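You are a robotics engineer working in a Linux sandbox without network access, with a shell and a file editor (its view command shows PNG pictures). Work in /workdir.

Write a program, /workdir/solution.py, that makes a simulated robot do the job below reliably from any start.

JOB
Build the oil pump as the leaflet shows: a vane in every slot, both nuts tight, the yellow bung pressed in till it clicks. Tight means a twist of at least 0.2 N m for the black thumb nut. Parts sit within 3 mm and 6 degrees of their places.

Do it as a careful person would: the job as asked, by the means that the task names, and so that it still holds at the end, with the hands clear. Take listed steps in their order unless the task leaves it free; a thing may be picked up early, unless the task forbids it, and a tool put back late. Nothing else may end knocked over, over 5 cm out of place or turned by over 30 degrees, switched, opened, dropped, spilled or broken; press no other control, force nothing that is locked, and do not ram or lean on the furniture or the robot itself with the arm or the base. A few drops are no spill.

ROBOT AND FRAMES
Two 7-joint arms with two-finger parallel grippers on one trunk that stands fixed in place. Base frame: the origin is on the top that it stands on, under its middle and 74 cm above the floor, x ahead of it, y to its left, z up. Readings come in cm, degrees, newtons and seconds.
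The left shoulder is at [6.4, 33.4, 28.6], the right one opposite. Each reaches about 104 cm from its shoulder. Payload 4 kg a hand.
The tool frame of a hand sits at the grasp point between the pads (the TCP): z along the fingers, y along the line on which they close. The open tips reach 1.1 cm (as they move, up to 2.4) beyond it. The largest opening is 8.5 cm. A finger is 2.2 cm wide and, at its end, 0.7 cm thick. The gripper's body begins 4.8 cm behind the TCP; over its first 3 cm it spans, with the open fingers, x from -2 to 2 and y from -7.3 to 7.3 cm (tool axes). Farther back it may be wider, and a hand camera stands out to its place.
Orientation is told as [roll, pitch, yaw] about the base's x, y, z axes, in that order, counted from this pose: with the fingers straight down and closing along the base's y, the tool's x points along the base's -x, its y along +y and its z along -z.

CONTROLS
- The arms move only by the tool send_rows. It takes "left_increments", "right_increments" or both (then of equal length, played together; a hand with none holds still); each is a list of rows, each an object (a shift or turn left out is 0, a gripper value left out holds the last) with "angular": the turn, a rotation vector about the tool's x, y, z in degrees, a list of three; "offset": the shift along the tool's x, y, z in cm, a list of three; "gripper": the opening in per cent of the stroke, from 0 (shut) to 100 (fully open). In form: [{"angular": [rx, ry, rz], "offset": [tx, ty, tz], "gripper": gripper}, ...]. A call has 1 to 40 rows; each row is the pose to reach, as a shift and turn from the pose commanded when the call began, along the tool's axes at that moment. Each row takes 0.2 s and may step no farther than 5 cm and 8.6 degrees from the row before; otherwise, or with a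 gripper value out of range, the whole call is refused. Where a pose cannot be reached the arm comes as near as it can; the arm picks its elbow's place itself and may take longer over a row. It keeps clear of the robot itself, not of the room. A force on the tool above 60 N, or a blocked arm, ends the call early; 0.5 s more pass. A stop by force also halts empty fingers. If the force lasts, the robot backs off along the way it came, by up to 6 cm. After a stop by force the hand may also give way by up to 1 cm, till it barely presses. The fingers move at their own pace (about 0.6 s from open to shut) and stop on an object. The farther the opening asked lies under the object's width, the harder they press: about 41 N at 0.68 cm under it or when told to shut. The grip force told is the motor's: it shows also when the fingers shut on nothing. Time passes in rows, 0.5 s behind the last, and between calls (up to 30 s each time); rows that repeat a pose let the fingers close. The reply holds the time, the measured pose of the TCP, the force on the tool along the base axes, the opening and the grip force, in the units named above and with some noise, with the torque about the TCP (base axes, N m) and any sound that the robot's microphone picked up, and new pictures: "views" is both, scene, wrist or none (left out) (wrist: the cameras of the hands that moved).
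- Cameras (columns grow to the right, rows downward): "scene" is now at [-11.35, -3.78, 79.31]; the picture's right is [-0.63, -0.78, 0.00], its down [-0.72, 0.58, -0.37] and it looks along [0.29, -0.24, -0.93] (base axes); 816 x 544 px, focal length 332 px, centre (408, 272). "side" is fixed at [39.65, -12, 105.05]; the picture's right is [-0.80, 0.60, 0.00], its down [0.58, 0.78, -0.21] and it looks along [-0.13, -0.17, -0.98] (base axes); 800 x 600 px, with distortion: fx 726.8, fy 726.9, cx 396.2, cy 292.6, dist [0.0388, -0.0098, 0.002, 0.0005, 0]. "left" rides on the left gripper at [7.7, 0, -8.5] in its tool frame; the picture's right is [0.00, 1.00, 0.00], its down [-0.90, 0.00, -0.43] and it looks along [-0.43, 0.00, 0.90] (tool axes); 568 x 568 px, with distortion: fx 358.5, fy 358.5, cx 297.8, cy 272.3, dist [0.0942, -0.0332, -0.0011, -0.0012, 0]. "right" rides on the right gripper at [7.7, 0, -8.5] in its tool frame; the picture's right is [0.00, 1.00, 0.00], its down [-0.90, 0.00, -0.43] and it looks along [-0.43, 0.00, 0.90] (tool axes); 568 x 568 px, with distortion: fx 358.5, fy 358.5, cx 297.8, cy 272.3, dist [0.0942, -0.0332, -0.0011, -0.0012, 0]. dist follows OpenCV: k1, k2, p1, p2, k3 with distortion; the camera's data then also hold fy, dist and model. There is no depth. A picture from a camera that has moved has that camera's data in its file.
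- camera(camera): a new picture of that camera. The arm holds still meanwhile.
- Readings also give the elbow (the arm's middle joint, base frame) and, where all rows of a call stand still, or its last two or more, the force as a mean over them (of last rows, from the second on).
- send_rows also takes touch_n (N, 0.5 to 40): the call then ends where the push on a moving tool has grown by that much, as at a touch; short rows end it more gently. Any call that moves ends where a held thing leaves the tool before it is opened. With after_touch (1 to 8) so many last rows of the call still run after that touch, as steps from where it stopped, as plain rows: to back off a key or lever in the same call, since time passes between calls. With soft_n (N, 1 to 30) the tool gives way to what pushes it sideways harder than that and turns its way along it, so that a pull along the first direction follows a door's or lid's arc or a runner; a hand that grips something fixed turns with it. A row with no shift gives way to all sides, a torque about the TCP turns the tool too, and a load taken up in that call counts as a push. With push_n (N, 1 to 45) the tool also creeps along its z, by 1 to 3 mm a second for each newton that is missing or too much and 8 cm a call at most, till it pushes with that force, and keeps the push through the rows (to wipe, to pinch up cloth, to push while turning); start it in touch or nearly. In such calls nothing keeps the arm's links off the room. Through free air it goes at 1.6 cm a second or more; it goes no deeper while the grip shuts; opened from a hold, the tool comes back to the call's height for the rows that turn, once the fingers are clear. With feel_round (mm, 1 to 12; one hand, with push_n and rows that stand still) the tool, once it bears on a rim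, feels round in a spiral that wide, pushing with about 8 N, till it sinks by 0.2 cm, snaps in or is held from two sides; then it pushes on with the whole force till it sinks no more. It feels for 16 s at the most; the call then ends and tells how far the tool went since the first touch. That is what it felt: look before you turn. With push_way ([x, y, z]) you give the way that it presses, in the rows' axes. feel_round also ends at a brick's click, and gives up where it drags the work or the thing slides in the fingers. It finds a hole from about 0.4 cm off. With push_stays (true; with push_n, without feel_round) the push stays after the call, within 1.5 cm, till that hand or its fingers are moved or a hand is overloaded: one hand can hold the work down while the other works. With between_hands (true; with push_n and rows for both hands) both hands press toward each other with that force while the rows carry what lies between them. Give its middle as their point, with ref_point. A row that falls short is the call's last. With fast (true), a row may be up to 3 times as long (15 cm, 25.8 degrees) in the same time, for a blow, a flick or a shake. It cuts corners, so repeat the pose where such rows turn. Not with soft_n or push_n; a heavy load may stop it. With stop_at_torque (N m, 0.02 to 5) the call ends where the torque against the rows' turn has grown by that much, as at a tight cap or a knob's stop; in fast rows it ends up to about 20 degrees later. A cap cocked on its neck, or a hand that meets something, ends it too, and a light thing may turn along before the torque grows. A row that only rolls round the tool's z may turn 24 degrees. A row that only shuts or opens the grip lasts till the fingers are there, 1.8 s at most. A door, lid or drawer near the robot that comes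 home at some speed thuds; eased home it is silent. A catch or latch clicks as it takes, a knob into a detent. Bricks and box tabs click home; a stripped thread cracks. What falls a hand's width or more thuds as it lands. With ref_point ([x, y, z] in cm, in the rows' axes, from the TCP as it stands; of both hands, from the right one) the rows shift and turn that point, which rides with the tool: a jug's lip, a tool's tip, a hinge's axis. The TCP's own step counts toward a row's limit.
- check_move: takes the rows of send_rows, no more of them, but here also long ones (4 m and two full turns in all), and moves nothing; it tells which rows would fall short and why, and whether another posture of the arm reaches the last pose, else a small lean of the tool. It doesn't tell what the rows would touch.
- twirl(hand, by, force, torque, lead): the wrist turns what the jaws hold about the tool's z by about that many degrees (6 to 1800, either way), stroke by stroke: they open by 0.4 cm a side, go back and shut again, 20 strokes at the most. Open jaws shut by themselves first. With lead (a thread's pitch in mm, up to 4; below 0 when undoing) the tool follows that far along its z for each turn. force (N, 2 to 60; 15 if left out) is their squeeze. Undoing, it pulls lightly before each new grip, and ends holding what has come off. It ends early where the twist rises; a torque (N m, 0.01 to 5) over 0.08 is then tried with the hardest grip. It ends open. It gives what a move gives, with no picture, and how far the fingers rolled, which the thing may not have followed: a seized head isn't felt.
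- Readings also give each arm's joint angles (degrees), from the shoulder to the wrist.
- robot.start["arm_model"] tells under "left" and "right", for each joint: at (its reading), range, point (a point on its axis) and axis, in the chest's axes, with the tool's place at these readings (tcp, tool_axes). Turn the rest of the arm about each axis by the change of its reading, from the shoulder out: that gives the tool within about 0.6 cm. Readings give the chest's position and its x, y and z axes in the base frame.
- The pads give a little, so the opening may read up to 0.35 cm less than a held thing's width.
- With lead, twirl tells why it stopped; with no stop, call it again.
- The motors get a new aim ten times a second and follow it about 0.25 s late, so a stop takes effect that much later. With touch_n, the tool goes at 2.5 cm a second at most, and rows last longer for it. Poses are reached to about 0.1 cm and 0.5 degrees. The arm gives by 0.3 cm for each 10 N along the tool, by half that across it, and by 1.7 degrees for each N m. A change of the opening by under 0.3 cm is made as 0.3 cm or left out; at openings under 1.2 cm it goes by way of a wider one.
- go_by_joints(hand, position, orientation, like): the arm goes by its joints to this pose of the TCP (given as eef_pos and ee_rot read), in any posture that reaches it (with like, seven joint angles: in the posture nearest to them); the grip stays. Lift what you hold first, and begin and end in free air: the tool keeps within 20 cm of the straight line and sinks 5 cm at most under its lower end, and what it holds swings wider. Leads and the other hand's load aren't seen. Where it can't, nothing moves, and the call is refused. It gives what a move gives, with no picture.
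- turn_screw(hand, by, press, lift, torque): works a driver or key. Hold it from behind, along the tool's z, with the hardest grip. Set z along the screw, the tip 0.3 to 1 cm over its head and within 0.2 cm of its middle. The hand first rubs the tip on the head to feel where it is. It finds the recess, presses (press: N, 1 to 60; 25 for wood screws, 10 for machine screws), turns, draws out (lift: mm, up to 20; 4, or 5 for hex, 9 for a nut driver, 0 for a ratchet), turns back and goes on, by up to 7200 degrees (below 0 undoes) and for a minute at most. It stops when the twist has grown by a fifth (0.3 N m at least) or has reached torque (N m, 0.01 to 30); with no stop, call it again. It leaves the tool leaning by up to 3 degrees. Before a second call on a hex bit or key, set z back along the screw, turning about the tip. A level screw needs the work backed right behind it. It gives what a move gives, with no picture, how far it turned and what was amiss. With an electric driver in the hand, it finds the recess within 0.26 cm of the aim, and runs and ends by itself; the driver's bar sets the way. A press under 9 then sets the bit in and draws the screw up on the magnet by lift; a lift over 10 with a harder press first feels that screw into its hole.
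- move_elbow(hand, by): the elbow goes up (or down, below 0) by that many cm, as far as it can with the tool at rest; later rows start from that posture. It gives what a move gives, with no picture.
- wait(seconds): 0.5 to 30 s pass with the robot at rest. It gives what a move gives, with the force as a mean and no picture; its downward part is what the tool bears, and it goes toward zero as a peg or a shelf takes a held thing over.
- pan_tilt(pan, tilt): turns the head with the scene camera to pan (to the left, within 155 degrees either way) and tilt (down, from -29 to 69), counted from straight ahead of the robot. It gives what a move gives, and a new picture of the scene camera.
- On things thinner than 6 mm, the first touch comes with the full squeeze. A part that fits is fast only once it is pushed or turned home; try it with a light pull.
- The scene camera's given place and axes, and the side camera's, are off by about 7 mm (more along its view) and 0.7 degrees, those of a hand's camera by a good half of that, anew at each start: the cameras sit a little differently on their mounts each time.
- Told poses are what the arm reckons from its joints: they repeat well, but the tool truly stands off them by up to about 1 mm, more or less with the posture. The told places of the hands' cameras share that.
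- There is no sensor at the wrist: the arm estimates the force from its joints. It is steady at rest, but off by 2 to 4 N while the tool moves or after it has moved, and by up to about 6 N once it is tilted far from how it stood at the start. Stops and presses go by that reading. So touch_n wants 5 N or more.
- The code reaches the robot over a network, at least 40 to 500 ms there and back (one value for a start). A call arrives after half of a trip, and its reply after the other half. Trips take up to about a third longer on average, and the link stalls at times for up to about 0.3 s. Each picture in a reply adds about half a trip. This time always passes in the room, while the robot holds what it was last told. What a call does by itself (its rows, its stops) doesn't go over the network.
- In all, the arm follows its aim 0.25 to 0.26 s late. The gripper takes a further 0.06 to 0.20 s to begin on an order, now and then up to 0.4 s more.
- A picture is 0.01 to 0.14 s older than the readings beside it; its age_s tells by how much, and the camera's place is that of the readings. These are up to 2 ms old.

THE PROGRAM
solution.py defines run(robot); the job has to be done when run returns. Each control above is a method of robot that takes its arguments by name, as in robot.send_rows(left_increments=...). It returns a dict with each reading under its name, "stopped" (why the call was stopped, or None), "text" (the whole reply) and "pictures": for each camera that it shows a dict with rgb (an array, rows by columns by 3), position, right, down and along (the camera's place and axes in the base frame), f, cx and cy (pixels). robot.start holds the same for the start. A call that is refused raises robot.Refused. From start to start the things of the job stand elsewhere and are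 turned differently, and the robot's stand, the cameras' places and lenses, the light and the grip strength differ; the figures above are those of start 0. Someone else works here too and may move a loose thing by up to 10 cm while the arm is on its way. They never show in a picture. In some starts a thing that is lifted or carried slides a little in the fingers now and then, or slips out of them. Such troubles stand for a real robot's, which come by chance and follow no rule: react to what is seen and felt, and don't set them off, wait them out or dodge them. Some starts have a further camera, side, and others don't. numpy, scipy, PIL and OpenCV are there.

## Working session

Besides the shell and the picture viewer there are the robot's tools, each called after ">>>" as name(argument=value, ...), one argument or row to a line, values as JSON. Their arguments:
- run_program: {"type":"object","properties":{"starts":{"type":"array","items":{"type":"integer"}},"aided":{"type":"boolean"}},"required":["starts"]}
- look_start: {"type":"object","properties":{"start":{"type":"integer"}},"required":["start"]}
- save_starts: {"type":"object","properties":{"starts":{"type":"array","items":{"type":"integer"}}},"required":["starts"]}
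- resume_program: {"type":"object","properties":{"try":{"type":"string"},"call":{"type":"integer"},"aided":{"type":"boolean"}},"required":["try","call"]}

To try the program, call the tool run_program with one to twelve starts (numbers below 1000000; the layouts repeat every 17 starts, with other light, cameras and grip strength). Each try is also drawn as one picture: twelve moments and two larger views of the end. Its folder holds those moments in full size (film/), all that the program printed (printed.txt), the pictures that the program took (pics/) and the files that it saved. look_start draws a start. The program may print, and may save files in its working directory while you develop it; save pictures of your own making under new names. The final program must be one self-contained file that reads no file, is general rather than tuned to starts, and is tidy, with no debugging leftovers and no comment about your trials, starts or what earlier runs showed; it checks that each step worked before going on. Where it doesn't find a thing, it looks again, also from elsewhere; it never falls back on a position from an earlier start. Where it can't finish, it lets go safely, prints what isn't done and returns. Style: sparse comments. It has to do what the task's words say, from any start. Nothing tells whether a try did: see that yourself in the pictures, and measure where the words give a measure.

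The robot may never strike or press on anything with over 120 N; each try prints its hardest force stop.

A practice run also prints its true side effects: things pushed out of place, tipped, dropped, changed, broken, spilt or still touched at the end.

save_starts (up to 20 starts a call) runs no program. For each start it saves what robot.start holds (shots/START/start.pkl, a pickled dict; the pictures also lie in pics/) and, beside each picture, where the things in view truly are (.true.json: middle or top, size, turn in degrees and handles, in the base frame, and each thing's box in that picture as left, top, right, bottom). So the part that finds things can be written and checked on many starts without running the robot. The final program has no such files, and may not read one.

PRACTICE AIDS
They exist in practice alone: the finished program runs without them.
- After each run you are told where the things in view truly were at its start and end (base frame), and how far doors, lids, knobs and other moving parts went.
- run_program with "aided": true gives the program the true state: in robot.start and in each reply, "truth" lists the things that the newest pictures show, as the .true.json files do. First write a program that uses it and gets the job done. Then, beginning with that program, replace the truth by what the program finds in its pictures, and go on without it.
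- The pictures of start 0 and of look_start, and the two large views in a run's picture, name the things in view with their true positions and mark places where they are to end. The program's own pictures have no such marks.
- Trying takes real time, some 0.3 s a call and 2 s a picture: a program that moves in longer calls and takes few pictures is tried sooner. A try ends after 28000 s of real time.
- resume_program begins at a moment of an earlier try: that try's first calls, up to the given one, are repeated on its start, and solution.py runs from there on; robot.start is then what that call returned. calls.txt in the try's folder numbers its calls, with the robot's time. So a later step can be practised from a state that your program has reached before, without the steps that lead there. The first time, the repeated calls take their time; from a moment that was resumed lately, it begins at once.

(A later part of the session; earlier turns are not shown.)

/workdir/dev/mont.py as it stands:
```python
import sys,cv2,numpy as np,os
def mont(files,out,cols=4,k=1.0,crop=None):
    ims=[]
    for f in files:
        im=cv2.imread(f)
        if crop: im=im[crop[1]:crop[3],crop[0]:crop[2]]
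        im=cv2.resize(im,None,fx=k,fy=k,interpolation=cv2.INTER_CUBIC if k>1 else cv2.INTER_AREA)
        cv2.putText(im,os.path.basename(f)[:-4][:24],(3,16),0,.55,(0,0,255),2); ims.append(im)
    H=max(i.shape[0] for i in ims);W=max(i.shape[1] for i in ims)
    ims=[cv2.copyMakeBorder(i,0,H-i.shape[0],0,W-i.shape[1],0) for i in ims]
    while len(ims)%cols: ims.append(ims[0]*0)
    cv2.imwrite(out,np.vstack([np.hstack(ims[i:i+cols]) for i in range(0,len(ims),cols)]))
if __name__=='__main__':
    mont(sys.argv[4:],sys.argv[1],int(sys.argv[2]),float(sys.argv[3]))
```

View /workdir/t.png

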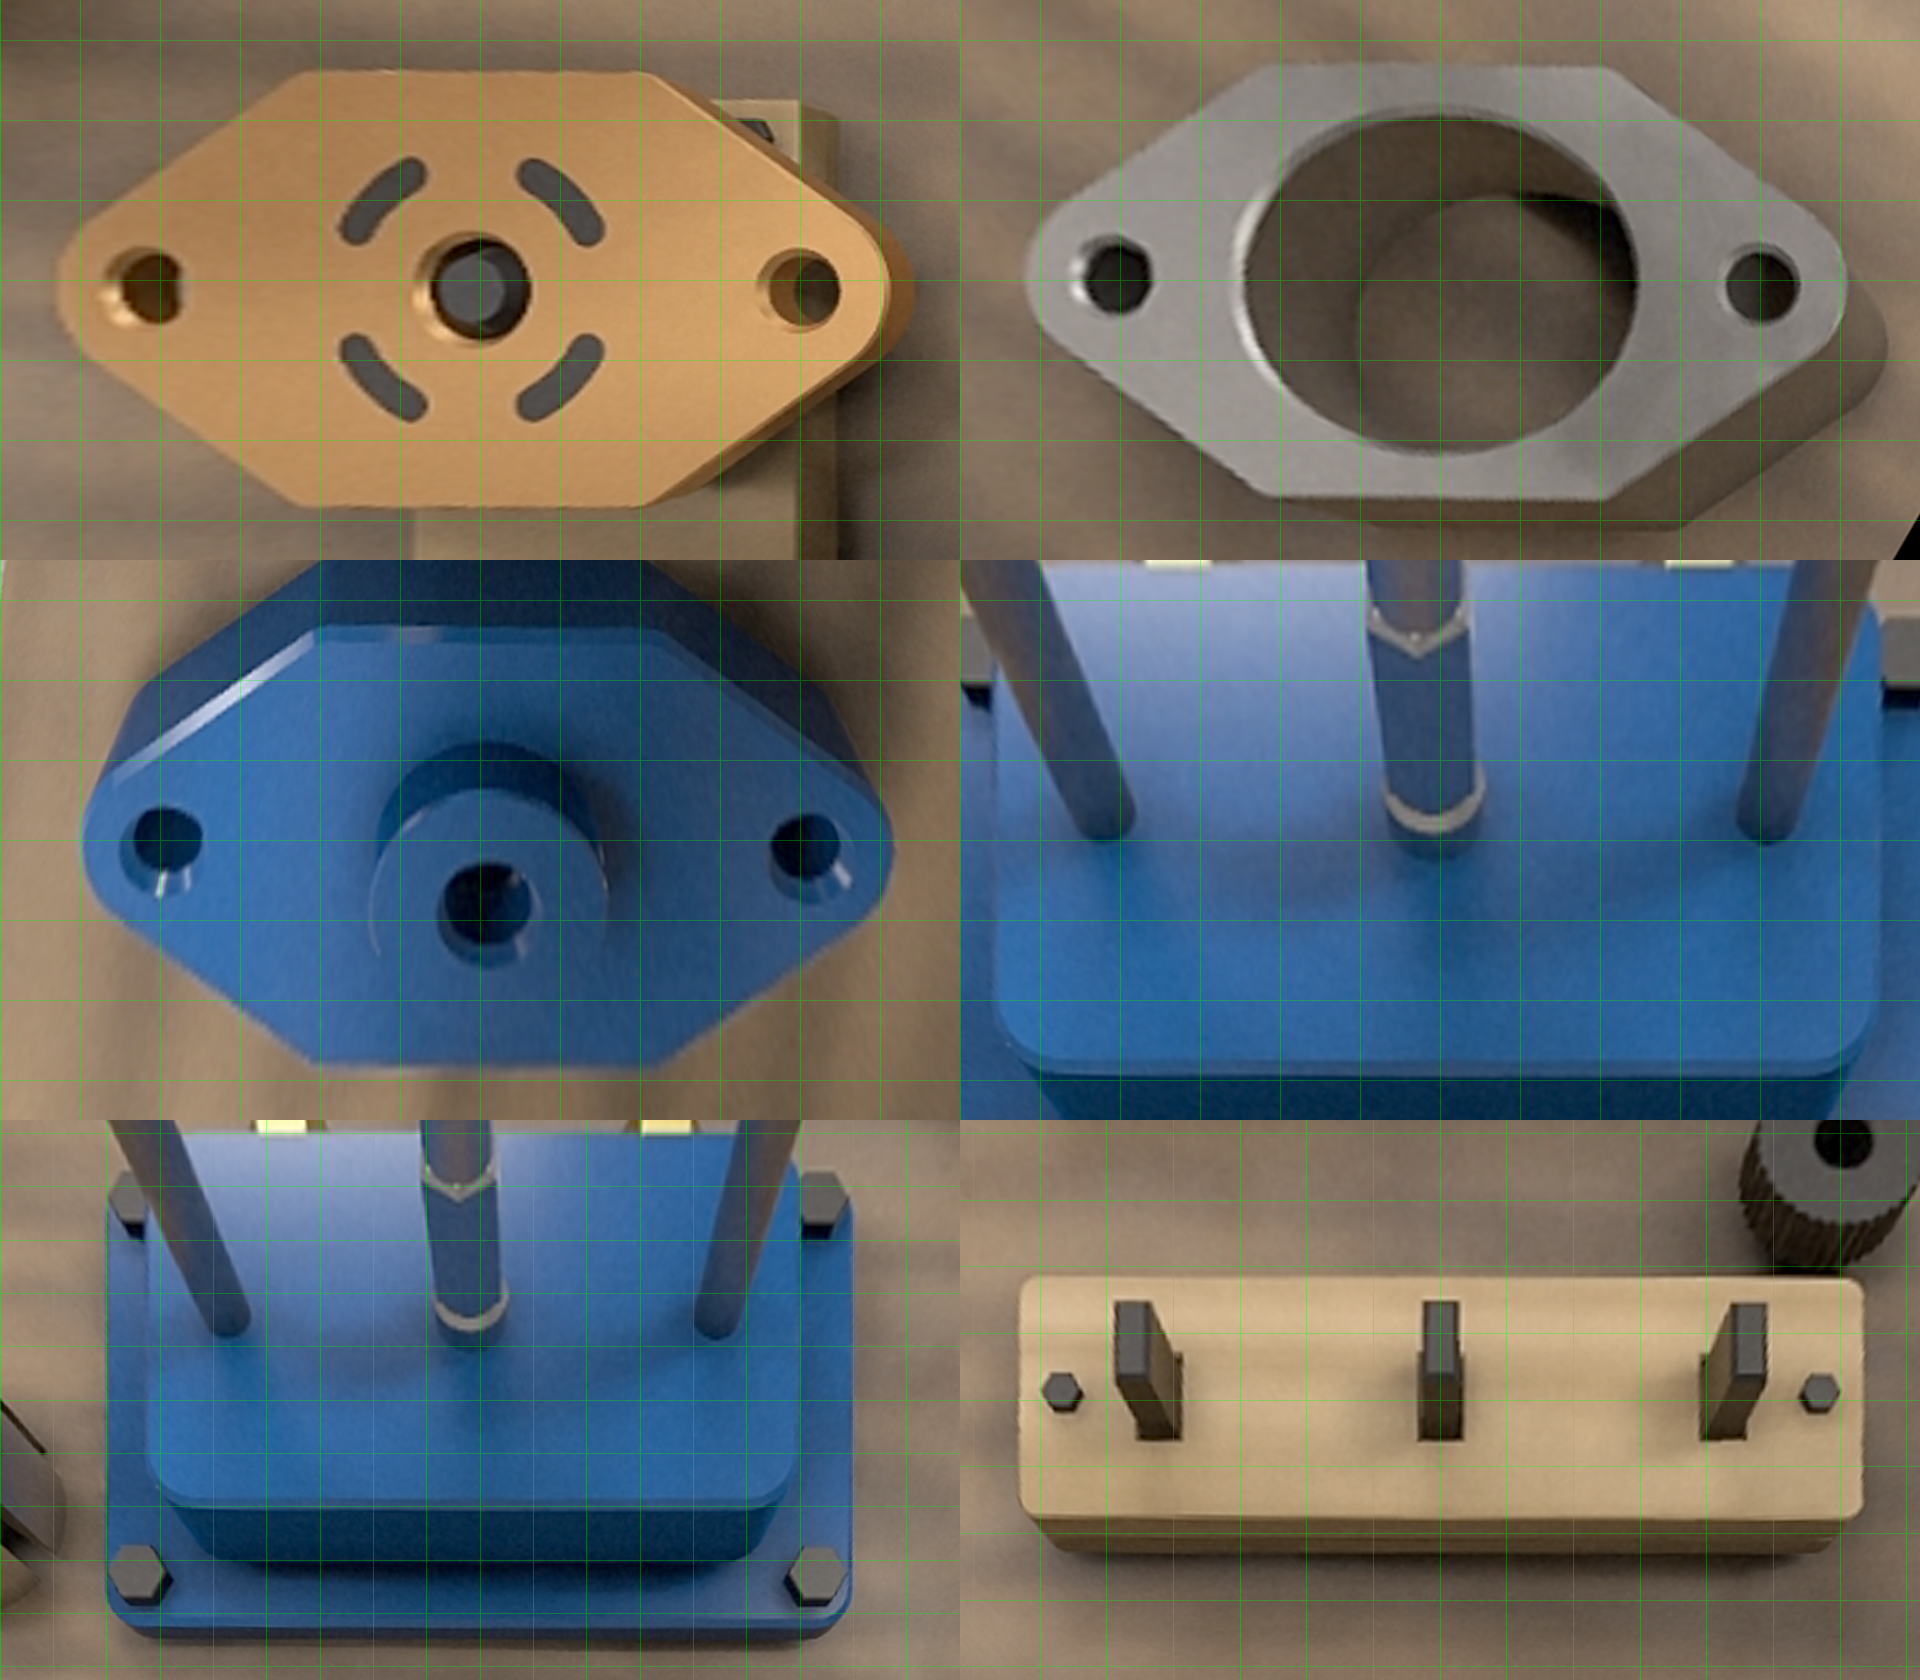

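```bash
mkdir -p /workdir/src; cd /workdir; cat > src/a_geom.py <<'E'
"""Builds the oil pump: port plate, rotor, cam ring, six vanes, port plate, cover, two thumb nuts, bung.

Lengths are in cm and angles in degrees. A pose is a 4x4 matrix in the robot's base frame.
"""
import itertools

import cv2
import numpy as np
from scipy import ndimage, spatial
from scipy.spatial.transform import Rotation

UP = np.array([0., 0., 1.])
DOWN = np.diag([-1., 1., -1.])


class Trouble(Exception):
    """A step didn't work; it may be tried again."""


class Slipped(Trouble):
    """The held part has left the fingers."""


def unit(v):
    v = np.asarray(v, float)
    return v / np.maximum(np.linalg.norm(v, axis=-1, keepdims=True), 1e-12)


def about(axis, angle):
    """Rotation matrices about a main axis (0, 1 or 2); the angle may be an array."""
    a = np.radians(angle)
    R = np.zeros(np.shape(a) + (3, 3))
    i, j = (axis + 1) % 3, (axis + 2) % 3
    R[..., axis, axis] = 1
    R[..., i, i] = R[..., j, j] = np.cos(a)
    R[..., j, i] = np.sin(a)
    R[..., i, j] = -np.sin(a)
    return R


def turn(vector):
    return Rotation.from_rotvec(np.array(vector, float), degrees=True).as_matrix()


def turn_of(R):
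    return Rotation.from_matrix(R).as_rotvec(degrees=True)


def pose(p=(0, 0, 0), R=np.eye(3)):
    p, R = np.asarray(p, float), np.asarray(R, float)
    T = np.zeros(np.broadcast_shapes(p.shape[:-1], R.shape[:-2]) + (4, 4))
    T[..., :3, :3], T[..., :3, 3], T[..., 3, 3] = R, p, 1
    return T


def flat(x, y, z=0., yaw=0.):
    return pose([x, y, z], about(2, yaw))


def inv(T):
    R = np.swapaxes(T[..., :3, :3], -1, -2)
    return pose(-(R @ T[..., :3, 3:])[..., 0], R)


def apply(T, points):
    return np.asarray(points, float) @ np.swapaxes(T[..., :3, :3], -1, -2) + (
        T[..., None, :3, 3] if np.ndim(points) > 1 else T[..., :3, 3])


def shifted(T, d):
    T = np.array(T)
    T[..., :3, 3] += d
    return T


def swung(T, centre, angle):
    """The pose turned about the vertical through a point."""
    return pose(centre) @ pose(R=about(2, angle)) @ pose(-np.asarray(centre)) @ T


def gap(A, B):
    return np.linalg.norm(A[:3, 3] - B[:3, 3]), np.linalg.norm(turn_of(A[:3, :3].T @ B[:3, :3]))


def between(A, B, share):
    share = np.asarray(share, float)[..., None]
    return pose(A[:3, 3] + share * (B[:3, 3] - A[:3, 3]), A[:3, :3] @ turn(share * turn_of(A[:3, :3].T @ B[:3, :3])))


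def wrap(a, period=360.):
    return (a + period / 2) % period - period / 2


def heading(v):
    return np.degrees(np.arctan2(v[..., 1], v[..., 0]))


def yaw_of(T):
    return heading(T[..., :3, 0])


def tilt_of(T):
    return np.degrees(np.arccos(np.clip(T[..., 2, 2], -1, 1)))


def leaning(toward, lean):
    """Tool axes with the wrist leaning toward a heading, level jaws and the camera on the upper side."""
    return about(2, toward) @ about(1, lean) @ DOWN


def pairs(*values):
    return [g.ravel() for g in np.meshgrid(*values, indexing='ij')]


E
cat > src/b_kin.py <<'E'
class Chain:
    """Kinematics of one arm, from the model that the robot gives."""

    def __init__(self, model, chest):
        point, axis, tcp = np.array(model['point'], float), unit(model['axis']), np.array(model['tcp'], float)
        for i, angle in enumerate(model['at']):
            R = turn(-angle * axis[i])
            point[i + 1:] = (point[i + 1:] - point[i]) @ R.T + point[i]
            axis[i + 1:] = axis[i + 1:] @ R.T
            tcp = R @ (tcp - point[i]) + point[i]
        self.sign = np.sign(axis[:, 1] + axis[:, 2])
        self.shoulder = np.array([point[0, 0], point[0, 1], point[1, 2]]) + chest
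        self.side = point[2, 1] - point[0, 1], point[6, 1] - point[2, 1]
        self.upper, self.fore, self.hand = point[3, 2] - point[1, 2], point[5, 2] - point[3, 2], tcp[2] - point[5, 2]
        self.low, self.high = np.array(model['range'], float).T

    def frames(self, q):
        """Poses of shoulder, elbow, wrist and tool."""
        a = np.moveaxis(np.asarray(q, float) * self.sign, -1, 0)
        shoulder = pose(self.shoulder, about(2, a[0]) @ about(1, a[1]))
        elbow = shoulder @ pose([0, self.side[0], self.upper], about(2, a[2]) @ about(1, a[3]))
        elbow = elbow @ pose([0, self.side[1], 0])
        wrist = elbow @ pose([0, 0, self.fore], about(2, a[4]) @ about(1, a[5]))
        return shoulder, elbow, wrist, wrist @ pose([0, 0, self.hand], about(2, a[6] + 180))

    def tool(self, q):
        return self.frames(q)[3]

    def solve(self, T, swivel, flip=1):
        """Elbow-up joint angles for tool poses, given joint 3 and the sign of joint 6; nan if out of reach."""
        (a, b), l1, l2 = self.side, self.upper, self.fore
        w = T[..., :3, 3] - self.hand * T[..., :3, 2] - self.shoulder
        q3 = np.radians(swivel * self.sign[2]) + 0 * w[..., 0]
        A, B = 2 * l1 * l2, 2 * a * l2 * np.sin(q3)
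        C = (w ** 2).sum(-1) - a * a - b * b - l1 * l1 - l2 * l2 - 2 * a * b * np.cos(q3)
        with np.errstate(invalid='ignore'):
            q4 = np.arctan2(B, A) + np.arccos(C / np.hypot(A, B))
            x = l2 * np.sin(q4) * np.cos(q3) - b * np.sin(q3)
            y = a + l2 * np.sin(q4) * np.sin(q3) + b * np.cos(q3)
            out = np.sqrt(w[..., 0] ** 2 + w[..., 1] ** 2 - y * y)
        q2 = np.arctan2(out, w[..., 2]) - np.arctan2(x, l1 + l2 * np.cos(q4))
        q1 = np.arctan2(w[..., 1], w[..., 0]) - np.arctan2(y, out)
        arm = np.degrees([q1, q2, q3, q4])
        R = about(2, arm[0]) @ about(1, arm[1]) @ about(2, arm[2]) @ about(1, arm[3])
        M = np.swapaxes(R, -1, -2) @ T[..., :3, :3]
        wrist = np.degrees([np.arctan2(flip * M[..., 1, 2], flip * M[..., 0, 2]),
                            flip * np.arccos(np.clip(M[..., 2, 2], -1, 1)),
                            np.arctan2(-flip * M[..., 2, 1], flip * M[..., 2, 0])])
        return wrap(np.moveaxis(np.concatenate([arm, wrist]), 0, -1) * self.sign)

    def slack(self, q):
        """Degrees left to the nearest joint limit."""
        return np.nan_to_num(np.minimum(q - self.low, self.high - q).min(-1), nan=-99)

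    def jacobian(self, q):
        T = self.tool(np.vstack([q, q + 0.01 * np.eye(7)]))
        shift = T[1:, :3, 3] - T[0, :3, 3]
        return np.hstack([shift, turn_of(T[1:, :3, :3] @ T[0, :3, :3].T)]).T / 0.01

    def follow(self, q, poses):
        """Joint angles along a path of tool poses, each reached with the least joint motion."""
        path = []
        for T in poses:
            for _ in range(3):
                now, J = self.tool(q), self.jacobian(q)
                miss = np.concatenate([T[:3, 3] - now[:3, 3], turn_of(T[:3, :3] @ now[:3, :3].T)])
                q = q + J.T @ np.linalg.solve(J @ J.T + 1e-4 * np.eye(6), miss)
            path.append(q)
        return np.array(path)


E
cat src/a_geom.py src/b_kin.py > dev/t1.py; cat >> dev/t1.py <<'E'
import pickle
np.set_printoptions(precision=2,suppress=True,linewidth=200)
d=pickle.load(open('shots/2/start.pkl','rb'))
for h in('left','right'):
    c=Chain(d['arm_model'][h],d['chest position']);q=np.array(d['arm_model'][h]['at'])
    print(c.tool(q)[:3],d[h+'_eef_pos'],c.frames(q)[1][:3,3],d[h+'_elbow']);print(q,c.solve(c.tool(q),q[2]),c.solve(c.tool(q),q[2],-1))
c=Chain(d['arm_model']['left'],d['chest position'])
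S=pickle.load(open('runs/003_start2/shots.pkl','rb'))
TT=[pose(s['left_eef_pos'],Rotation.from_euler('xyz',s['left_ee_rot'],degrees=True).as_matrix()@DOWN) for s in S]
for i in range(1,len(S)):
    q0=np.array(S[i-1]['left_joint angles']);q1=np.array(S[i]['left_joint angles'])
    q=c.follow(q0,between(TT[i-1],TT[i],np.linspace(0,1,20)))[-1]
    print(np.round(gap(c.tool(q1),TT[i]),2),q1,q-q1)
E
python3 dev/t1.py
```

```text
[[-1.    0.   -0.    6.23]
 [ 0.    1.   -0.   67.67]
 [ 0.   -0.   -1.   36.49]] [6.22, 67.68, 36.48] [ 6.62 36.4  70.53] [5.9, 36.4, 70.51]
[-81.86   4.44   8.8   91.26  -0.68  84.37 -89.29] [-81.86   4.44   8.8   91.26  -0.68  84.37 -89.29] [-81.86   4.44   8.8   91.26 179.32 -84.37  90.71]
[[-1.   -0.    0.   37.56]
 [-0.    1.    0.    2.45]
 [-0.    0.   -1.   35.6 ]] [37.55, 2.44, 35.6] [ 16.59 -21.02  67.51] [17.09, -21.5, 67.51]
[ 48.04  22.35  -0.26  69.4    0.15  88.15 131.73] [ 48.04  22.35  -0.26  69.4    0.15  88.15 131.73] [  48.04   22.35   -0.26   69.4  -179.85  -88.15  -48.27]
[0.01 0.09] [-78.2  16.5 -13.9 121.4  -3.   56.  -23.6] [ 0.31 -0.01  0.48 -0.02 -0.2   0.04  0.25]
[0.03 0.05] [-79.8  25.1 -15.4 121.6  -4.7  57.1 -22. ] [ 0.87 -0.17  1.14  0.01 -0.47  0.06  0.55]
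[0.06 0.04] [-69.7  27.2 -23.3 119.1  12.3  61.4  -6.9] [-0.05  0.04 -0.16  0.01  0.01  0.02 -0.12]
[0.05 0.08] [-60.6  25.7 -31.9 125.4  29.4  59.6   7.7] [-0.01  0.01  0.1  -0.02  0.01 -0.05  0.18]
[0.05 0.13] [-62.5  45.2 -18.1 102.2  11.3  84.9  -8.4] [-0.12  0.09 -0.24  0.02  0.12  0.07 -0.16]
[0.05 0.06] [-54.1  25.3 -27.5 124.9  10.6  63.2 -11.2] [-0.73  0.23 -0.9   0.02  0.38  0.01 -0.53]
[0.03 0.05] [-48.7  36.  -25.2 130.3  15.5  48.2 -19.5] [ 0.51 -0.16  0.84  0.04 -0.51 -0.18  0.73]
[0.06 0.1 ] [-52.5  24.6 -28.9 126.7   8.9  61.9 -13.8] [-0.55  0.2  -0.7   0.04  0.28  0.   -0.48]
[0.02 0.04] [-20.4  24.7 -43.5 128.3   8.3  57.2 -29.6] [ 0.13  0.01  0.09 -0.01  0.01 -0.02 -0.04]
[0.04 0.11] [-12.9  37.7 -35.5 132.9  18.5  41.1 -37.8] [ 0.32 -0.26  0.65  0.1  -0.6  -0.21  0.72]
[0.05 0.02] [-13.   55.1 -33.4 114.7  12.6  65.9 -30.5] [-0.38  0.28 -0.56  0.02  0.43  0.04 -0.53]
[0.05 0.12] [-22.6  21.8 -46.  126.5   6.6  61.5 -28.8] [ 0.66 -0.17  0.95  0.02 -0.3  -0.02  0.56]
[0.05 0.14] [-69.8  23.4 -19.6 111.3  10.1  72.2  -0.6] [-0.96  0.17 -1.32 -0.01  0.39 -0.01 -0.49]
[0.03 0.15] [-89.5  32.5  -5.5 102.3   1.1  70.4  -6.1] [ 0.03  0.04  0.15  0.01 -0.15  0.01  0.08]
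[0.04 0.07] [-90.3  39.9  -5.6 105.6   1.7  59.4  -6.2] [ 0.36  0.    0.58  0.02 -0.42 -0.08  0.47]
[0.04 0.13] [-84.2  52.7  -5.8  75.1   0.4  77.1 -10.3] [ 0.06  0.06  0.07 -0.07  0.03  0.03  0.1 ]
[0.08 0.07] [-84.3  75.7  -5.2  41.2  -2.5 112.6  -9.4] [-0.11  0.02 -0.52 -0.07  0.31 -0.01 -0.26]
[0.04 0.04] [-77.4  43.1  -8.2 104.7  -3.4  56.1 -17.4] [ 0.31 -0.04  0.46 -0.03 -0.38  0.06  0.33]
[0.08 0.14] [-79.8  61.5  -8.3  82.1  -5.8  85.2 -14.2] [-0.3  -0.   -0.59 -0.06  0.39 -0.07 -0.41]
[0.08 0.1 ] [-89.8  27.   -6.9 110.5  -0.1  67.4  -7.1] [ 0.28  0.01  0.35  0.08 -0.2  -0.03  0.23]
[0.04 0.07] [-102.9   37.5   -0.6  126.7    2.4   55.8    0.1] [ 0.13  0.06  0.21 -0.02 -0.14 -0.04  0.13]
```

```bash
cd /workdir; cat > dev/xb.py <<'E'
import pickle
np.set_printoptions(precision=2,suppress=True,linewidth=200)
class X:
    def __init__(s, robot):
        s.r=robot; s.last=robot.start; s.pics=[]
        s.c={h:Chain(robot.start['arm_model'][h],robot.start['chest position']) for h in('left','right')}
    def T(s,h): return pose(s.last[h+'_eef_pos'],Rotation.from_euler('xyz',s.last[h+'_ee_rot'],degrees=True).as_matrix()@DOWN)
    def q(s,h): return np.array(s.last[h+'_joint angles'])
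    def rows(s,h,T,step=3.,grip=None):
        A=s.T(h);d,a=gap(A,T);n=max(1,int(np.ceil(max(d/step,a/8))))
        out=[dict(offset=M[:3,3].tolist(),angular=turn_of(M[:3,:3]).tolist()) for M in inv(A)@between(A,T,np.arange(1,n+1)/n)]
        if grip is not None:
            for o in out:o['gripper']=grip
        return out
    def rep(s,w,h,T,t0):
        print(w,T[:3,3],'err',s.T(h)[:3,3]-T[:3,3],round(gap(s.T(h),T)[1],2),s.last['stopped'],s.q(h),'dt',round(s.last['time']-t0,1),'F',s.last[h+'_wrist_force'],s.last[h+'_wrist_torque'])
    def move(s,h,T,step=3.,grip=None,**kw):
        t0=s.last['time'];s.last=s.r.send_rows(**{h+'_increments':s.rows(h,T,step,grip)},**kw);s.rep('move',h,T,t0)
    def grip(s,h,g):
        s.last=s.r.send_rows(**{h+'_increments':[dict(gripper=g)]*2});print('grip',g,s.last[h+'_opening'],s.last[h+'_finger_force'])
    def best(s,h,T):
        c=s.c[h];sw=np.arange(-60,61,5.);q=np.vstack([c.solve(T,sw,f) for f in(1,-1)])
        cost=np.nan_to_num(abs(q-s.q(h)).sum(1)*.2+abs(q[:,2])+np.where(c.slack(q)<3,1e4,0)+np.maximum(0,25-abs(175-abs(q[:,[4,6]])).min(1))*4,nan=1e9)
        return q[cost.argmin()] if cost.min()<1e4 else None
    def go(s,h,T,q=None):
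        q=s.best(h,T) if q is None else q
        if q is None: print('no ik',T[:3,3]);return False
        t0=s.last['time'];q0=s.q(h)
        try: s.last=s.r.go_by_joints(hand=h,position=T[:3,3].tolist(),orientation=Rotation.from_matrix(T[:3,:3]@DOWN).as_euler('xyz',degrees=True).tolist(),like=q.tolist())
        except s.r.Refused as e: print('refused',T[:3,3],q,e);return False
        s.rep('go',h,T,t0);print('   dq',s.q(h)-q,'span',abs(q-q0).max().round());return True
    def shot(s,h):
        r=dict(s.last);r.update(s.r.camera(camera=h));r.pop('truth',0);s.pics.append(r);return r
    def save(s): pickle.dump(s.pics,open('shots.pkl','wb'))
def look(eye,at,down=(0,0,-1)):
    z=unit(np.array(at,float)-eye);x=unit(np.cross(down,z));C=pose(eye,np.array([x,np.cross(z,x),z]).T)
    return C@inv(pose([7.7,0,-8.5],np.array([[0,1,0],[-.902,0,-.432],[-.432,0,.902]]).T))
E
cat src/a_geom.py src/b_kin.py dev/xb.py > solution.py; cat >> solution.py <<'E'
def run(robot):
    x=X(robot);h='right'
    x.go('left',look(np.array([48,8,36.]),[48,-20,36],(0,0,-1)))
    print(x.last['text'])
    for yaw in (0,90):
        x.go(h,pose([48,-20,28],leaning(yaw+180,0)))
        for g in ((100,65,35,8,0) if yaw else (0,100)):
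            x.grip(h,g);x.shot('left');x.shot(h)
    x.go(h,pose([48,-20,28],leaning(-90,0)));x.shot('left')
    x.go(h,pose([48,-20,28],leaning(-135,0)));x.shot('left')
    x.move('left',shifted(x.T('left'),[0,25,0]))
    x.save()
    S=np.array([6,-33,0.])
    for g in (100,20):
      x.grip(h,g)
      for toward,lean,az in ((15,45,0),(60,55,0),(-60,55,0),(100,55,60),(30,40,20),(20,70,20)):
        d=about(2,az)@[1,0,0];R=leaning(toward,lean)
        if not x.go(h,pose(S+d*22+[0,0,22],R)):continue
        x.move(h,pose(S+d*20+[0,0,14],R))
        A=x.T(h)
        rows=[dict(offset=(A[:3,:3].T@(S+d*r+[0,0,14]-A[:3,3])).tolist()) for r in np.arange(16,2,-.5)]
        print('  CHECK',g,toward,lean,az,robot.check_move(right_increments=rows)['text'][:420])
        x.move(h,pose(S+d*22+[0,0,22],R))
E
```

```text
(no output)
```

>>> run_program(
  starts=[0],
)

```text
start 0: the program ran to its end; ended at 128 s after 79 calls; force stops 0; side effects: none; picture: runs/004_start0/film.png
truly, at the start (base frame, cm): port plate middle [20.0, -62.5, 2.2], turned 90.0 degrees; port plate middle [11.0, -62.5, 2.2], turned 90.0 degrees; pump rotor middle [9.7, -47.2, 1.2], turned -123.0 degrees; cam ring middle [27.0, -44.1, 1.2], turned -123.0 degrees; pump vane middle [18.5, -15.2, 1.8], turned -180.0 degrees; pump vane middle [18.5, -11.0, 1.8], turned -180.0 degrees; pump vane middle [18.5, -6.8, 1.8], turned -180.0 degrees; pump vane middle [11.0, -15.2, 1.8], turned -180.0 degrees; pump vane middle [11.0, -11.0, 1.8], turned -180.0 degrees; pump vane middle [11.0, -6.8, 1.8], turned -180.0 degrees; pump cover middle [27.4, -23.8, 0.9], turned -55.0 degrees; black thumb nut middle [15.6, -23.2, 0.8], turned -143.0 degrees; black thumb nut middle [30.3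, -34.8, 0.8], turned -137.0 degrees; priming bung middle [-4.9, -6.4, 1.0], turned -148.0 degrees
truly, at the end (base frame, cm): port plate middle [20.0, -62.5, 2.2], turned 90.0 degrees; port plate middle [11.0, -62.5, 2.2], turned 90.0 degrees; pump rotor middle [9.7, -47.2, 1.2], turned -123.0 degrees; cam ring middle [27.0, -44.1, 1.2], turned -123.0 degrees; pump vane middle [18.5, -15.2, 1.8], turned -180.0 degrees; pump vane middle [18.5, -11.0, 1.8], turned -180.0 degrees; pump vane middle [18.5, -6.8, 1.8], turned -180.0 degrees; pump vane middle [11.0, -15.2, 1.8], turned -180.0 degrees; pump vane middle [11.0, -11.0, 1.8], turned -180.0 degrees; pump vane middle [11.0, -6.8, 1.8], turned -180.0 degrees; pump cover middle [27.4, -23.8, 0.9], turned -55.0 degrees; black thumb nut middle [15.6, -23.2, 0.8], turned -143.0 degrees; black thumb nut middle [30.3, -34.8, 0.8], turned -137.0 degrees; priming bung middle [-4.9, -6.4, 1.0], turned -148.0 degrees; spares box right front ear middle [30.9, 23.2, 0.2], turned to -0.0 degrees (shut 90.0, open 0.0); spares box right side middle [30.9, 33.3, 0.2], turned to 0.0 degrees (shut 90.0, open 0.0)
truly, parts that move: spares box right front ear turns from 90 (shut) to 0 (open) degrees: -0 at the start, -0 to -0 on the way, -0 at the end; spares box right side turns from 90 (shut) to 0 (open) degrees: 0 at the start, 0 to 0 on the way, 0 at the end; spares box inner wall turns from 90 (shut) to 0 (open) degrees: 0 at the start, 0 to 0 on the way, 0 at the end
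27, 28 (row 17: the arm would meet the robot's body; short by 0.6 cm and 0.0 degrees; no clear posture reaches the last pose from here)
move [ 28. -33.  22.] err [0.02 0.04 0.02] 0.39 None [-54.7  35.4 -32.  110.3 -14.   83.9 147.6] dt 1.5 F [0.3, 1.6, 0.4] [-0.33, -0.02, 0.17]
go [ 17.   -13.95  22.  ] err [-0.06  0.03  0.03] 0.26 None [ 45.6  51.1 -60.6 102.9  28.9 109.4 155.8] dt 5.3 F [0.5, -0.8, 0.1] [-0.11, -0.04, -0.3]
   dq [-0.13  0.34 -0.6  -0.02  0.09  0.23 -0.26] span 100.0
move [ 16.   -15.68  14.  ] err [ 0.09 -0.07 -0.07] 0.21 None [ 48.1  58.8 -55.7 109.2  33.9  98.3 150.7] dt 1.3 F [0.0, -0.7, 1.0] [0.18, 0.02, -0.09]
  CHECK 20 100 55 60 right hand would fall short: row 17, 18, 19, 20, 21, 22, 23, 24, 25, 26, 27, 28 (row 17: the arm would meet the robot's body; short by 0.3 cm and 0.0 degrees; no clear posture reaches the last pose from here)
move [ 17.   -13.95  22.  ] err [-0.02 -0.03  0.12] 0.57 None [ 45.3  50.7 -60.5 102.9  28.7 109.2 155.6] dt 1.4 F [0.0, -1.3, 0.0] [0.03, 0.05, -0.37]
go [ 26.67 -25.48  22.  ] err [-0.06  0.01  0.03] 0.19 None [-13.7  40.5 -60.6 104.5  20.1  95.  151.8] dt 3.5 F [1.1, -0.1, 1.2] [-0.03, 0.07, -0.14]
   dq [-0.21  0.49 -0.6  -0.02  0.25  0.23 -0.45] span 59.0
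move [ 24.79 -26.16  14.  ] err [ 0.07 -0.05 -0.09] 0.25 None [-11.4  47.5 -56.2 113.1  26.1  82.  147. ] dt 1.3 F [0.4, 0.6, 0.6] [-0.17, 0.0, 0.0]
  CHECK 20 30 40 20 right hand would fall short: row 18, 19, 20, 21, 22, 23, 24, 25, 26, 27, 28 (row 18: the arm would meet the robot's body; short by 0.7 cm and 0.0 degrees; no clear posture reaches the last pose from here)
move [ 26.67 -25.48  22.  ] err [0.04 0.05 0.05] 0.37 None [-14.2  40.6 -61.3 104.3  20.1  95.1 151.6] dt 1.5 F [1.0, 1.4, 0.0] [-0.29, 0.15, -0.11]
go [ 26.67 -25.48  22.  ] err [ 0.01 -0.    0.06] 0.25 None [ -6.5  58.5 -47.1  91.7  11.  112.3 146.4] dt 1.8 F [1.5, 0.7, 1.0] [-0.07, 0.08, -0.05]
   dq [-1.03  0.86 -2.1  -0.09  0.51  0.32 -1.94] span 17.0
move [ 24.79 -26.16  14.  ] err [-0.07  0.07 -0.1 ] 0.14 None [ -5.8  66.1 -43.7  96.2  16.2 101.9 146.8] dt 1.3 F [0.8, 2.3, 2.7] [0.02, -0.31, 0.13]
  CHECK 20 20 70 20 right hand would fall short: row 17, 18, 19, 20, 21, 22, 23, 24, 25, 26, 27, 28 (row 17: the arm would meet the robot's body; short by 0.3 cm and 0.0 degrees; no clear posture reaches the last pose from here)
move [ 26.67 -25.48  22.  ] err [ 0.03 -0.09  0.1 ] 0.45 None [ -6.6  58.4 -47.4  91.8  11.3 112.4 146.7] dt 1.5 F [1.3, 0.7, 0.9] [-0.03, 0.0, -0.17]
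```

```bash
cd /workdir; r=$(ls -d runs/* | tail -1); head -c 5000 $r/printed.txt; echo ......; grep -E "CHECK|refused|no ik" $r/printed.txt; python3 dev/mont.py m0.png 4 0.9 $(ls $r/pics/*left.png | tail -n +2) $(ls $r/pics/*right.png | tail -n +2)
```

```text
refused [48.   -2.99 32.73] [  10.7    59.24    0.    108.63   73.98 -112.78  -12.93] it found no way there; nothing moved
time: 0.0
left_eef_pos: [45.83, -2.88, 38.14]
left_ee_rot: [0.0, 0.0, 0.0]
left_wrist_force: [0.0, 0.0, 0.0]
left_wrist_torque: [0.0, 0.0, 0.0]
left_opening: 8.53
left_finger_force: 0.1
left_joint angles: [43.4, 32.4, 3.4, 48.4, -1.9, 99.3, 139.3]
left_elbow: [22.8, 17.89, 64.11]
right_eef_pos: [39.0, -49.07, 29.45]
right_ee_rot: [0.2, -0.1, 0.0]
right_wrist_force: [0.0, 0.0, 0.0]
right_wrist_torque: [0.0, 0.0, 0.0]
right_opening: 8.53
right_finger_force: 0.0
right_joint angles: [7.1, 10.2, 40.0, 99.7, -7.1, 72.6, -145.4]
right_elbow: [13.9, -32.7, 69.89]
chest position: [0.01, -0.0, 28.57]
chest axes: [[1.0, 0.0, 0.0], [0.0, 1.0, 0.0], [0.0, 0.0, 1.0]]
head pan, tilt: [-39.1, 68.0]
go [ 48. -20.  28.] err [ 0.    0.01 -0.01] 0.17 None [ 15.7  19.5  -2.   87.7   0.8  72.9 -17.9] dt 7.5 F [0.7, -0.7, 0.8] [-0.14, 0.08, 0.0]
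   dq [-1.33  0.16 -2.   -0.21  0.8   0.15 -0.87] span 128.0
grip 0 0.0 33.2
grip 100 8.48 0.1
go [ 48. -20.  28.] err [ 0.01 -0.03 -0.03] 0.22 None [15.2 19.4 -2.5 88.   0.9 72.6 72.3] dt 5.9 F [-0.5, 0.2, 0.8] [-0.19, -0.1, -0.08]
   dq [-1.83  0.06 -2.5   0.09  0.9  -0.15 -0.67] span 91.0
grip 100 8.48 0.0
grip 65 5.59 0.1
grip 35 3.0 0.1
grip 8 0.76 0.0
grip 0 0.0 32.6
go [ 48. -20.  28.] err [ 0.01 -0.03 -0.04] 0.14 None [15.2 19.4 -2.4 88.   0.9 72.6 72.3] dt 1.5 F [-0.5, 0.1, 0.6] [-0.18, -0.09, -0.07]
   dq [-1.83  0.06 -2.4   0.09  0.9  -0.15 -0.67] span 2.0
go [ 48. -20.  28.] err [ 0.   -0.02  0.  ] 0.37 None [18.5 19.4  2.2 87.8 -0.9 72.9 29.1] dt 3.4 F [-0.1, -0.7, 1.4] [-0.14, 0.02, -0.01]
   dq [ 1.47  0.06  2.2  -0.11 -0.9   0.15  1.13] span 44.0
move [45.84 22.12 38.13] err [0.   0.09 0.  ] 0.2 None [ 21.   13.4   8.3  77.5  -2.1  89.3 167.1] dt 2.8 F [-0.8, -1.9, 0.3] [0.22, -0.35, -0.04]
grip 100 8.48 0.0
go [ 28. -33.  22.] err [-0.02  0.01  0.02] 0.14 None [  40.6   36.1   50.6  105.2   -7.    92.2 -148.4] dt 9.7 F [0.3, 0.7, 1.3] [-0.12, -0.02, -0.04]
   dq [ 0.28  0.01  0.6   0.13 -0.23 -0.05  0.26] span 178.0
move [ 26. -33.  14.] err [ 0.01 -0.05 -0.09] 0.22 None [  38.9   43.9   47.2  113.   -12.6   78.9 -146.4] dt 1.3 F [0.5, 1.6, 0.4] [-0.22, 0.06, 0.26]
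  CHECK 100 15 45 0 right hand would fall short: row 20, 21, 22, 23, 24, 25, 26, 27, 28 (row 20: the arm would meet the robot's body; short by 0.4 cm and 0.0 degrees; no clear posture reaches the last pose from here)
move [ 28. -33.  22.] err [-0.04  0.06  0.06] 0.45 None [  41.3   36.2   51.   105.2   -6.9   92.2 -148. ] dt 1.5 F [0.5, 1.1, 0.6] [-0.18, -0.07, -0.1]
go [ 28. -33.  22.] err [ 0.01 -0.03 -0.02] 0.0 None [  53.6   33.4   30.7  111.9   15.4   84.4 -148.4] dt 2.0 F [-0.1, 0.9, -0.1] [-0.12, -0.15, -0.07]
   dq [ 0.36  0.13  0.7   0.05 -0.12 -0.12  0.38] span 22.0
move [ 26. -33.  14.] err [-0.09  0.    0.02] 0.33 None [  53.5   42.8   28.3  117.7   11.    71.  -152. ] dt 1.3 F [1.2, 0.7, 0.7] [0.0, 0.06, -0.22]
  CHECK 100 60 55 0 right hand would fall short: row 13, 14, 15, 16, 17, 18, 19, 20, 21, 22, 23, 24, 25, 26, 27, 28 (row 13: the arm would meet the robot's body; short by 0.6 cm and 0.0 degrees; no clear posture reaches the last pose from here)
move [ 28. -33.  22.] err [ 0.11 -0.02  0.04] 0.5 None [  54.    33.2   31.5  111.8   15.1   84.2 -147.8] dt 1.5 F [-0.7, 0.6, 0.6] [-0.19, -0.07, -0.01]
go [ 28. -33.  22.] err [-0.04  0.04 -0.01] 0.25 None [-50.8  34.2 -26.  110.5 -15.8  84.9 150.7] dt 15.9 F [1.5, 0.3, 1.4] [-0.3, 0.21, 0.18]
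   dq [-0.77  0.19 -1.    0.13  0.25 -0.34 -0.61] span 299.0
move [ 26. -33.  14.] err [ 0.03 -0.07 -0.03] 0.34 None [-50.8  43.5 -24.  116.1 -11.9  71.6 154.7] dt 1.3 F [0.8, 0.7, 2.3] [-0.27, 0.03, 0.28]
  CHECK 100 -60 55 0 right hand would fall short: row 12, 13, 14, 15, 16, 17, 18, 19, 20, 21, 22, 23, 24, 25, 26, 27, 28 (row 12: the arm would meet the robot's body; short by 0.3 cm and 0.0 degrees; no clear posture reaches the last pose from here)
move [ 28. -33.  22.] err [0.05 0.06 0.04] 0.38 None [-51.4  34.2 -27.1 110.4 -15.6  84.7 150. ] dt 1.5 F [0.7, 0.2, 0.4] [-0.2, 0.11, -0.03]
go [ 17.   -13.95  22.  ] err [-0.02  0.02  0.02] 0.18 None [ 45.9  50.5 -59.6 102.8  28.7 109.  156.6] dt 5.1 F [0.8, -1.9, 0.0] [0.19, -0.1, -0.38]
   dq [ 0.17 -0.26  0.4  -0.12 -0.11 -0.17  0.54] span 97.0
move [ 16.   -15.68  14.  ] err [ 0.06 -0.04 -0.01] 0.41 None [ 48.3  58.6 -55.5 109.3  33.8  98.2 150.5] dt 1.3 F [-1.0, -0.4, 0.9] [0.07, -0.17, 0.0]
  CHECK 100 100 55 60 right hand would fall short: row 17, 18, 19, 20, 21, 22, 23, 24, 25, 26, 27, 28 (row 17: the arm would meet the robot's body; short by 0.6 cm and 0.0 degrees; no clear posture reaches the last pose from here)
move [ 17.   -13.95  22.  ] err [-0.02 -0.   -0.04] 0.32 None [ 45.4  50.9 -60.5 103.   28.9 109.1 155.9] dt 1.5 F [0.9, -1.8, -1.2] [-0.02, 0.08, -0.29]
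go [ 26.67 -25.48  22.  ] err [ 0.01  0.02 -0.03] 0.19 None [-13.7  40.2 -60.3 104.5  19.9  94.7 152.2] dt 3.5 F [1.5,......
refused [48.   -2.99 32.73] [  10.7    59.24    0.    108.63   73.98 -112.78  -12.93] it found no way there; nothing moved
  CHECK 100 15 45 0 right hand would fall short: row 20, 21, 22, 23, 24, 25, 26, 27, 28 (row 20: the arm would meet the robot's body; short by 0.4 cm and 0.0 degrees; no clear posture reaches the last pose from here)
  CHECK 100 60 55 0 right hand would fall short: row 13, 14, 15, 16, 17, 18, 19, 20, 21, 22, 23, 24, 25, 26, 27, 28 (row 13: the arm would meet the robot's body; short by 0.6 cm and 0.0 degrees; no clear posture reaches the last pose from here)
  CHECK 100 -60 55 0 right hand would fall short: row 12, 13, 14, 15, 16, 17, 18, 19, 20, 21, 22, 23, 24, 25, 26, 27, 28 (row 12: the arm would meet the robot's body; short by 0.3 cm and 0.0 degrees; no clear posture reaches the last pose from here)
  CHECK 100 100 55 60 right hand would fall short: row 17, 18, 19, 20, 21, 22, 23, 24, 25, 26, 27, 28 (row 17: the arm would meet the robot's body; short by 0.6 cm and 0.0 degrees; no clear posture reaches the last pose from here)
  CHECK 100 30 40 20 right hand would fall short: row 19, 20, 21, 22, 23, 24, 25, 26, 27, 28 (row 19: the arm would meet the robot's body; short by 0.4 cm and 0.0 degrees; no clear posture reaches the last pose from here)
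  CHECK 100 20 70 20 right hand would fall short: row 23, 24, 25, 26, 27, 28 (row 23: the arm would meet the robot's body; short by 0.5 cm and 0.0 degrees; no clear posture reaches the last pose from here)
  CHECK 20 15 45 0 right hand would fall short: row 17, 18, 19, 20, 21, 22, 23, 24, 25, 26, 27, 28 (row 17: the arm would meet the robot's body; short by 0.6 cm and 0.0 degrees; no clear posture reaches the last pose from here)
  CHECK 20 60 55 0 right hand would fall short: row 17, 18, 19, 20, 21, 22, 23, 24, 25, 26, 27, 28 (row 17: the arm would meet the robot's body; short by 0.6 cm and 0.0 degrees; no clear posture reaches the last pose from here)
  CHECK 20 -60 55 0 right hand would fall short: row 17, 18, 19, 20, 21, 22, 23, 24, 25, 26, 27, 28 (row 17: the arm would meet the robot's body; short by 0.6 cm and 0.0 degrees; no clear posture reaches the last pose from here)
  CHECK 20 100 55 60 right hand would fall short: row 17, 18, 19, 20, 21, 22, 23, 24, 25, 26, 27, 28 (row 17: the arm would meet the robot's body; short by 0.3 cm and 0.0 degrees; no clear posture reaches the last pose from here)
  CHECK 20 30 40 20 right hand would fall short: row 18, 19, 20, 21, 22, 23, 24, 25, 26, 27, 28 (row 18: the arm would meet the robot's body; short by 0.7 cm and 0.0 degrees; no clear posture reaches the last pose from here)
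  CHECK 20 20 70 20 right hand would fall short: row 17, 18, 19, 20, 21, 22, 23, 24, 25, 26, 27, 28 (row 17: the arm would meet the robot's body; short by 0.3 cm and 0.0 degrees; no clear posture reaches the last pose from here)
```

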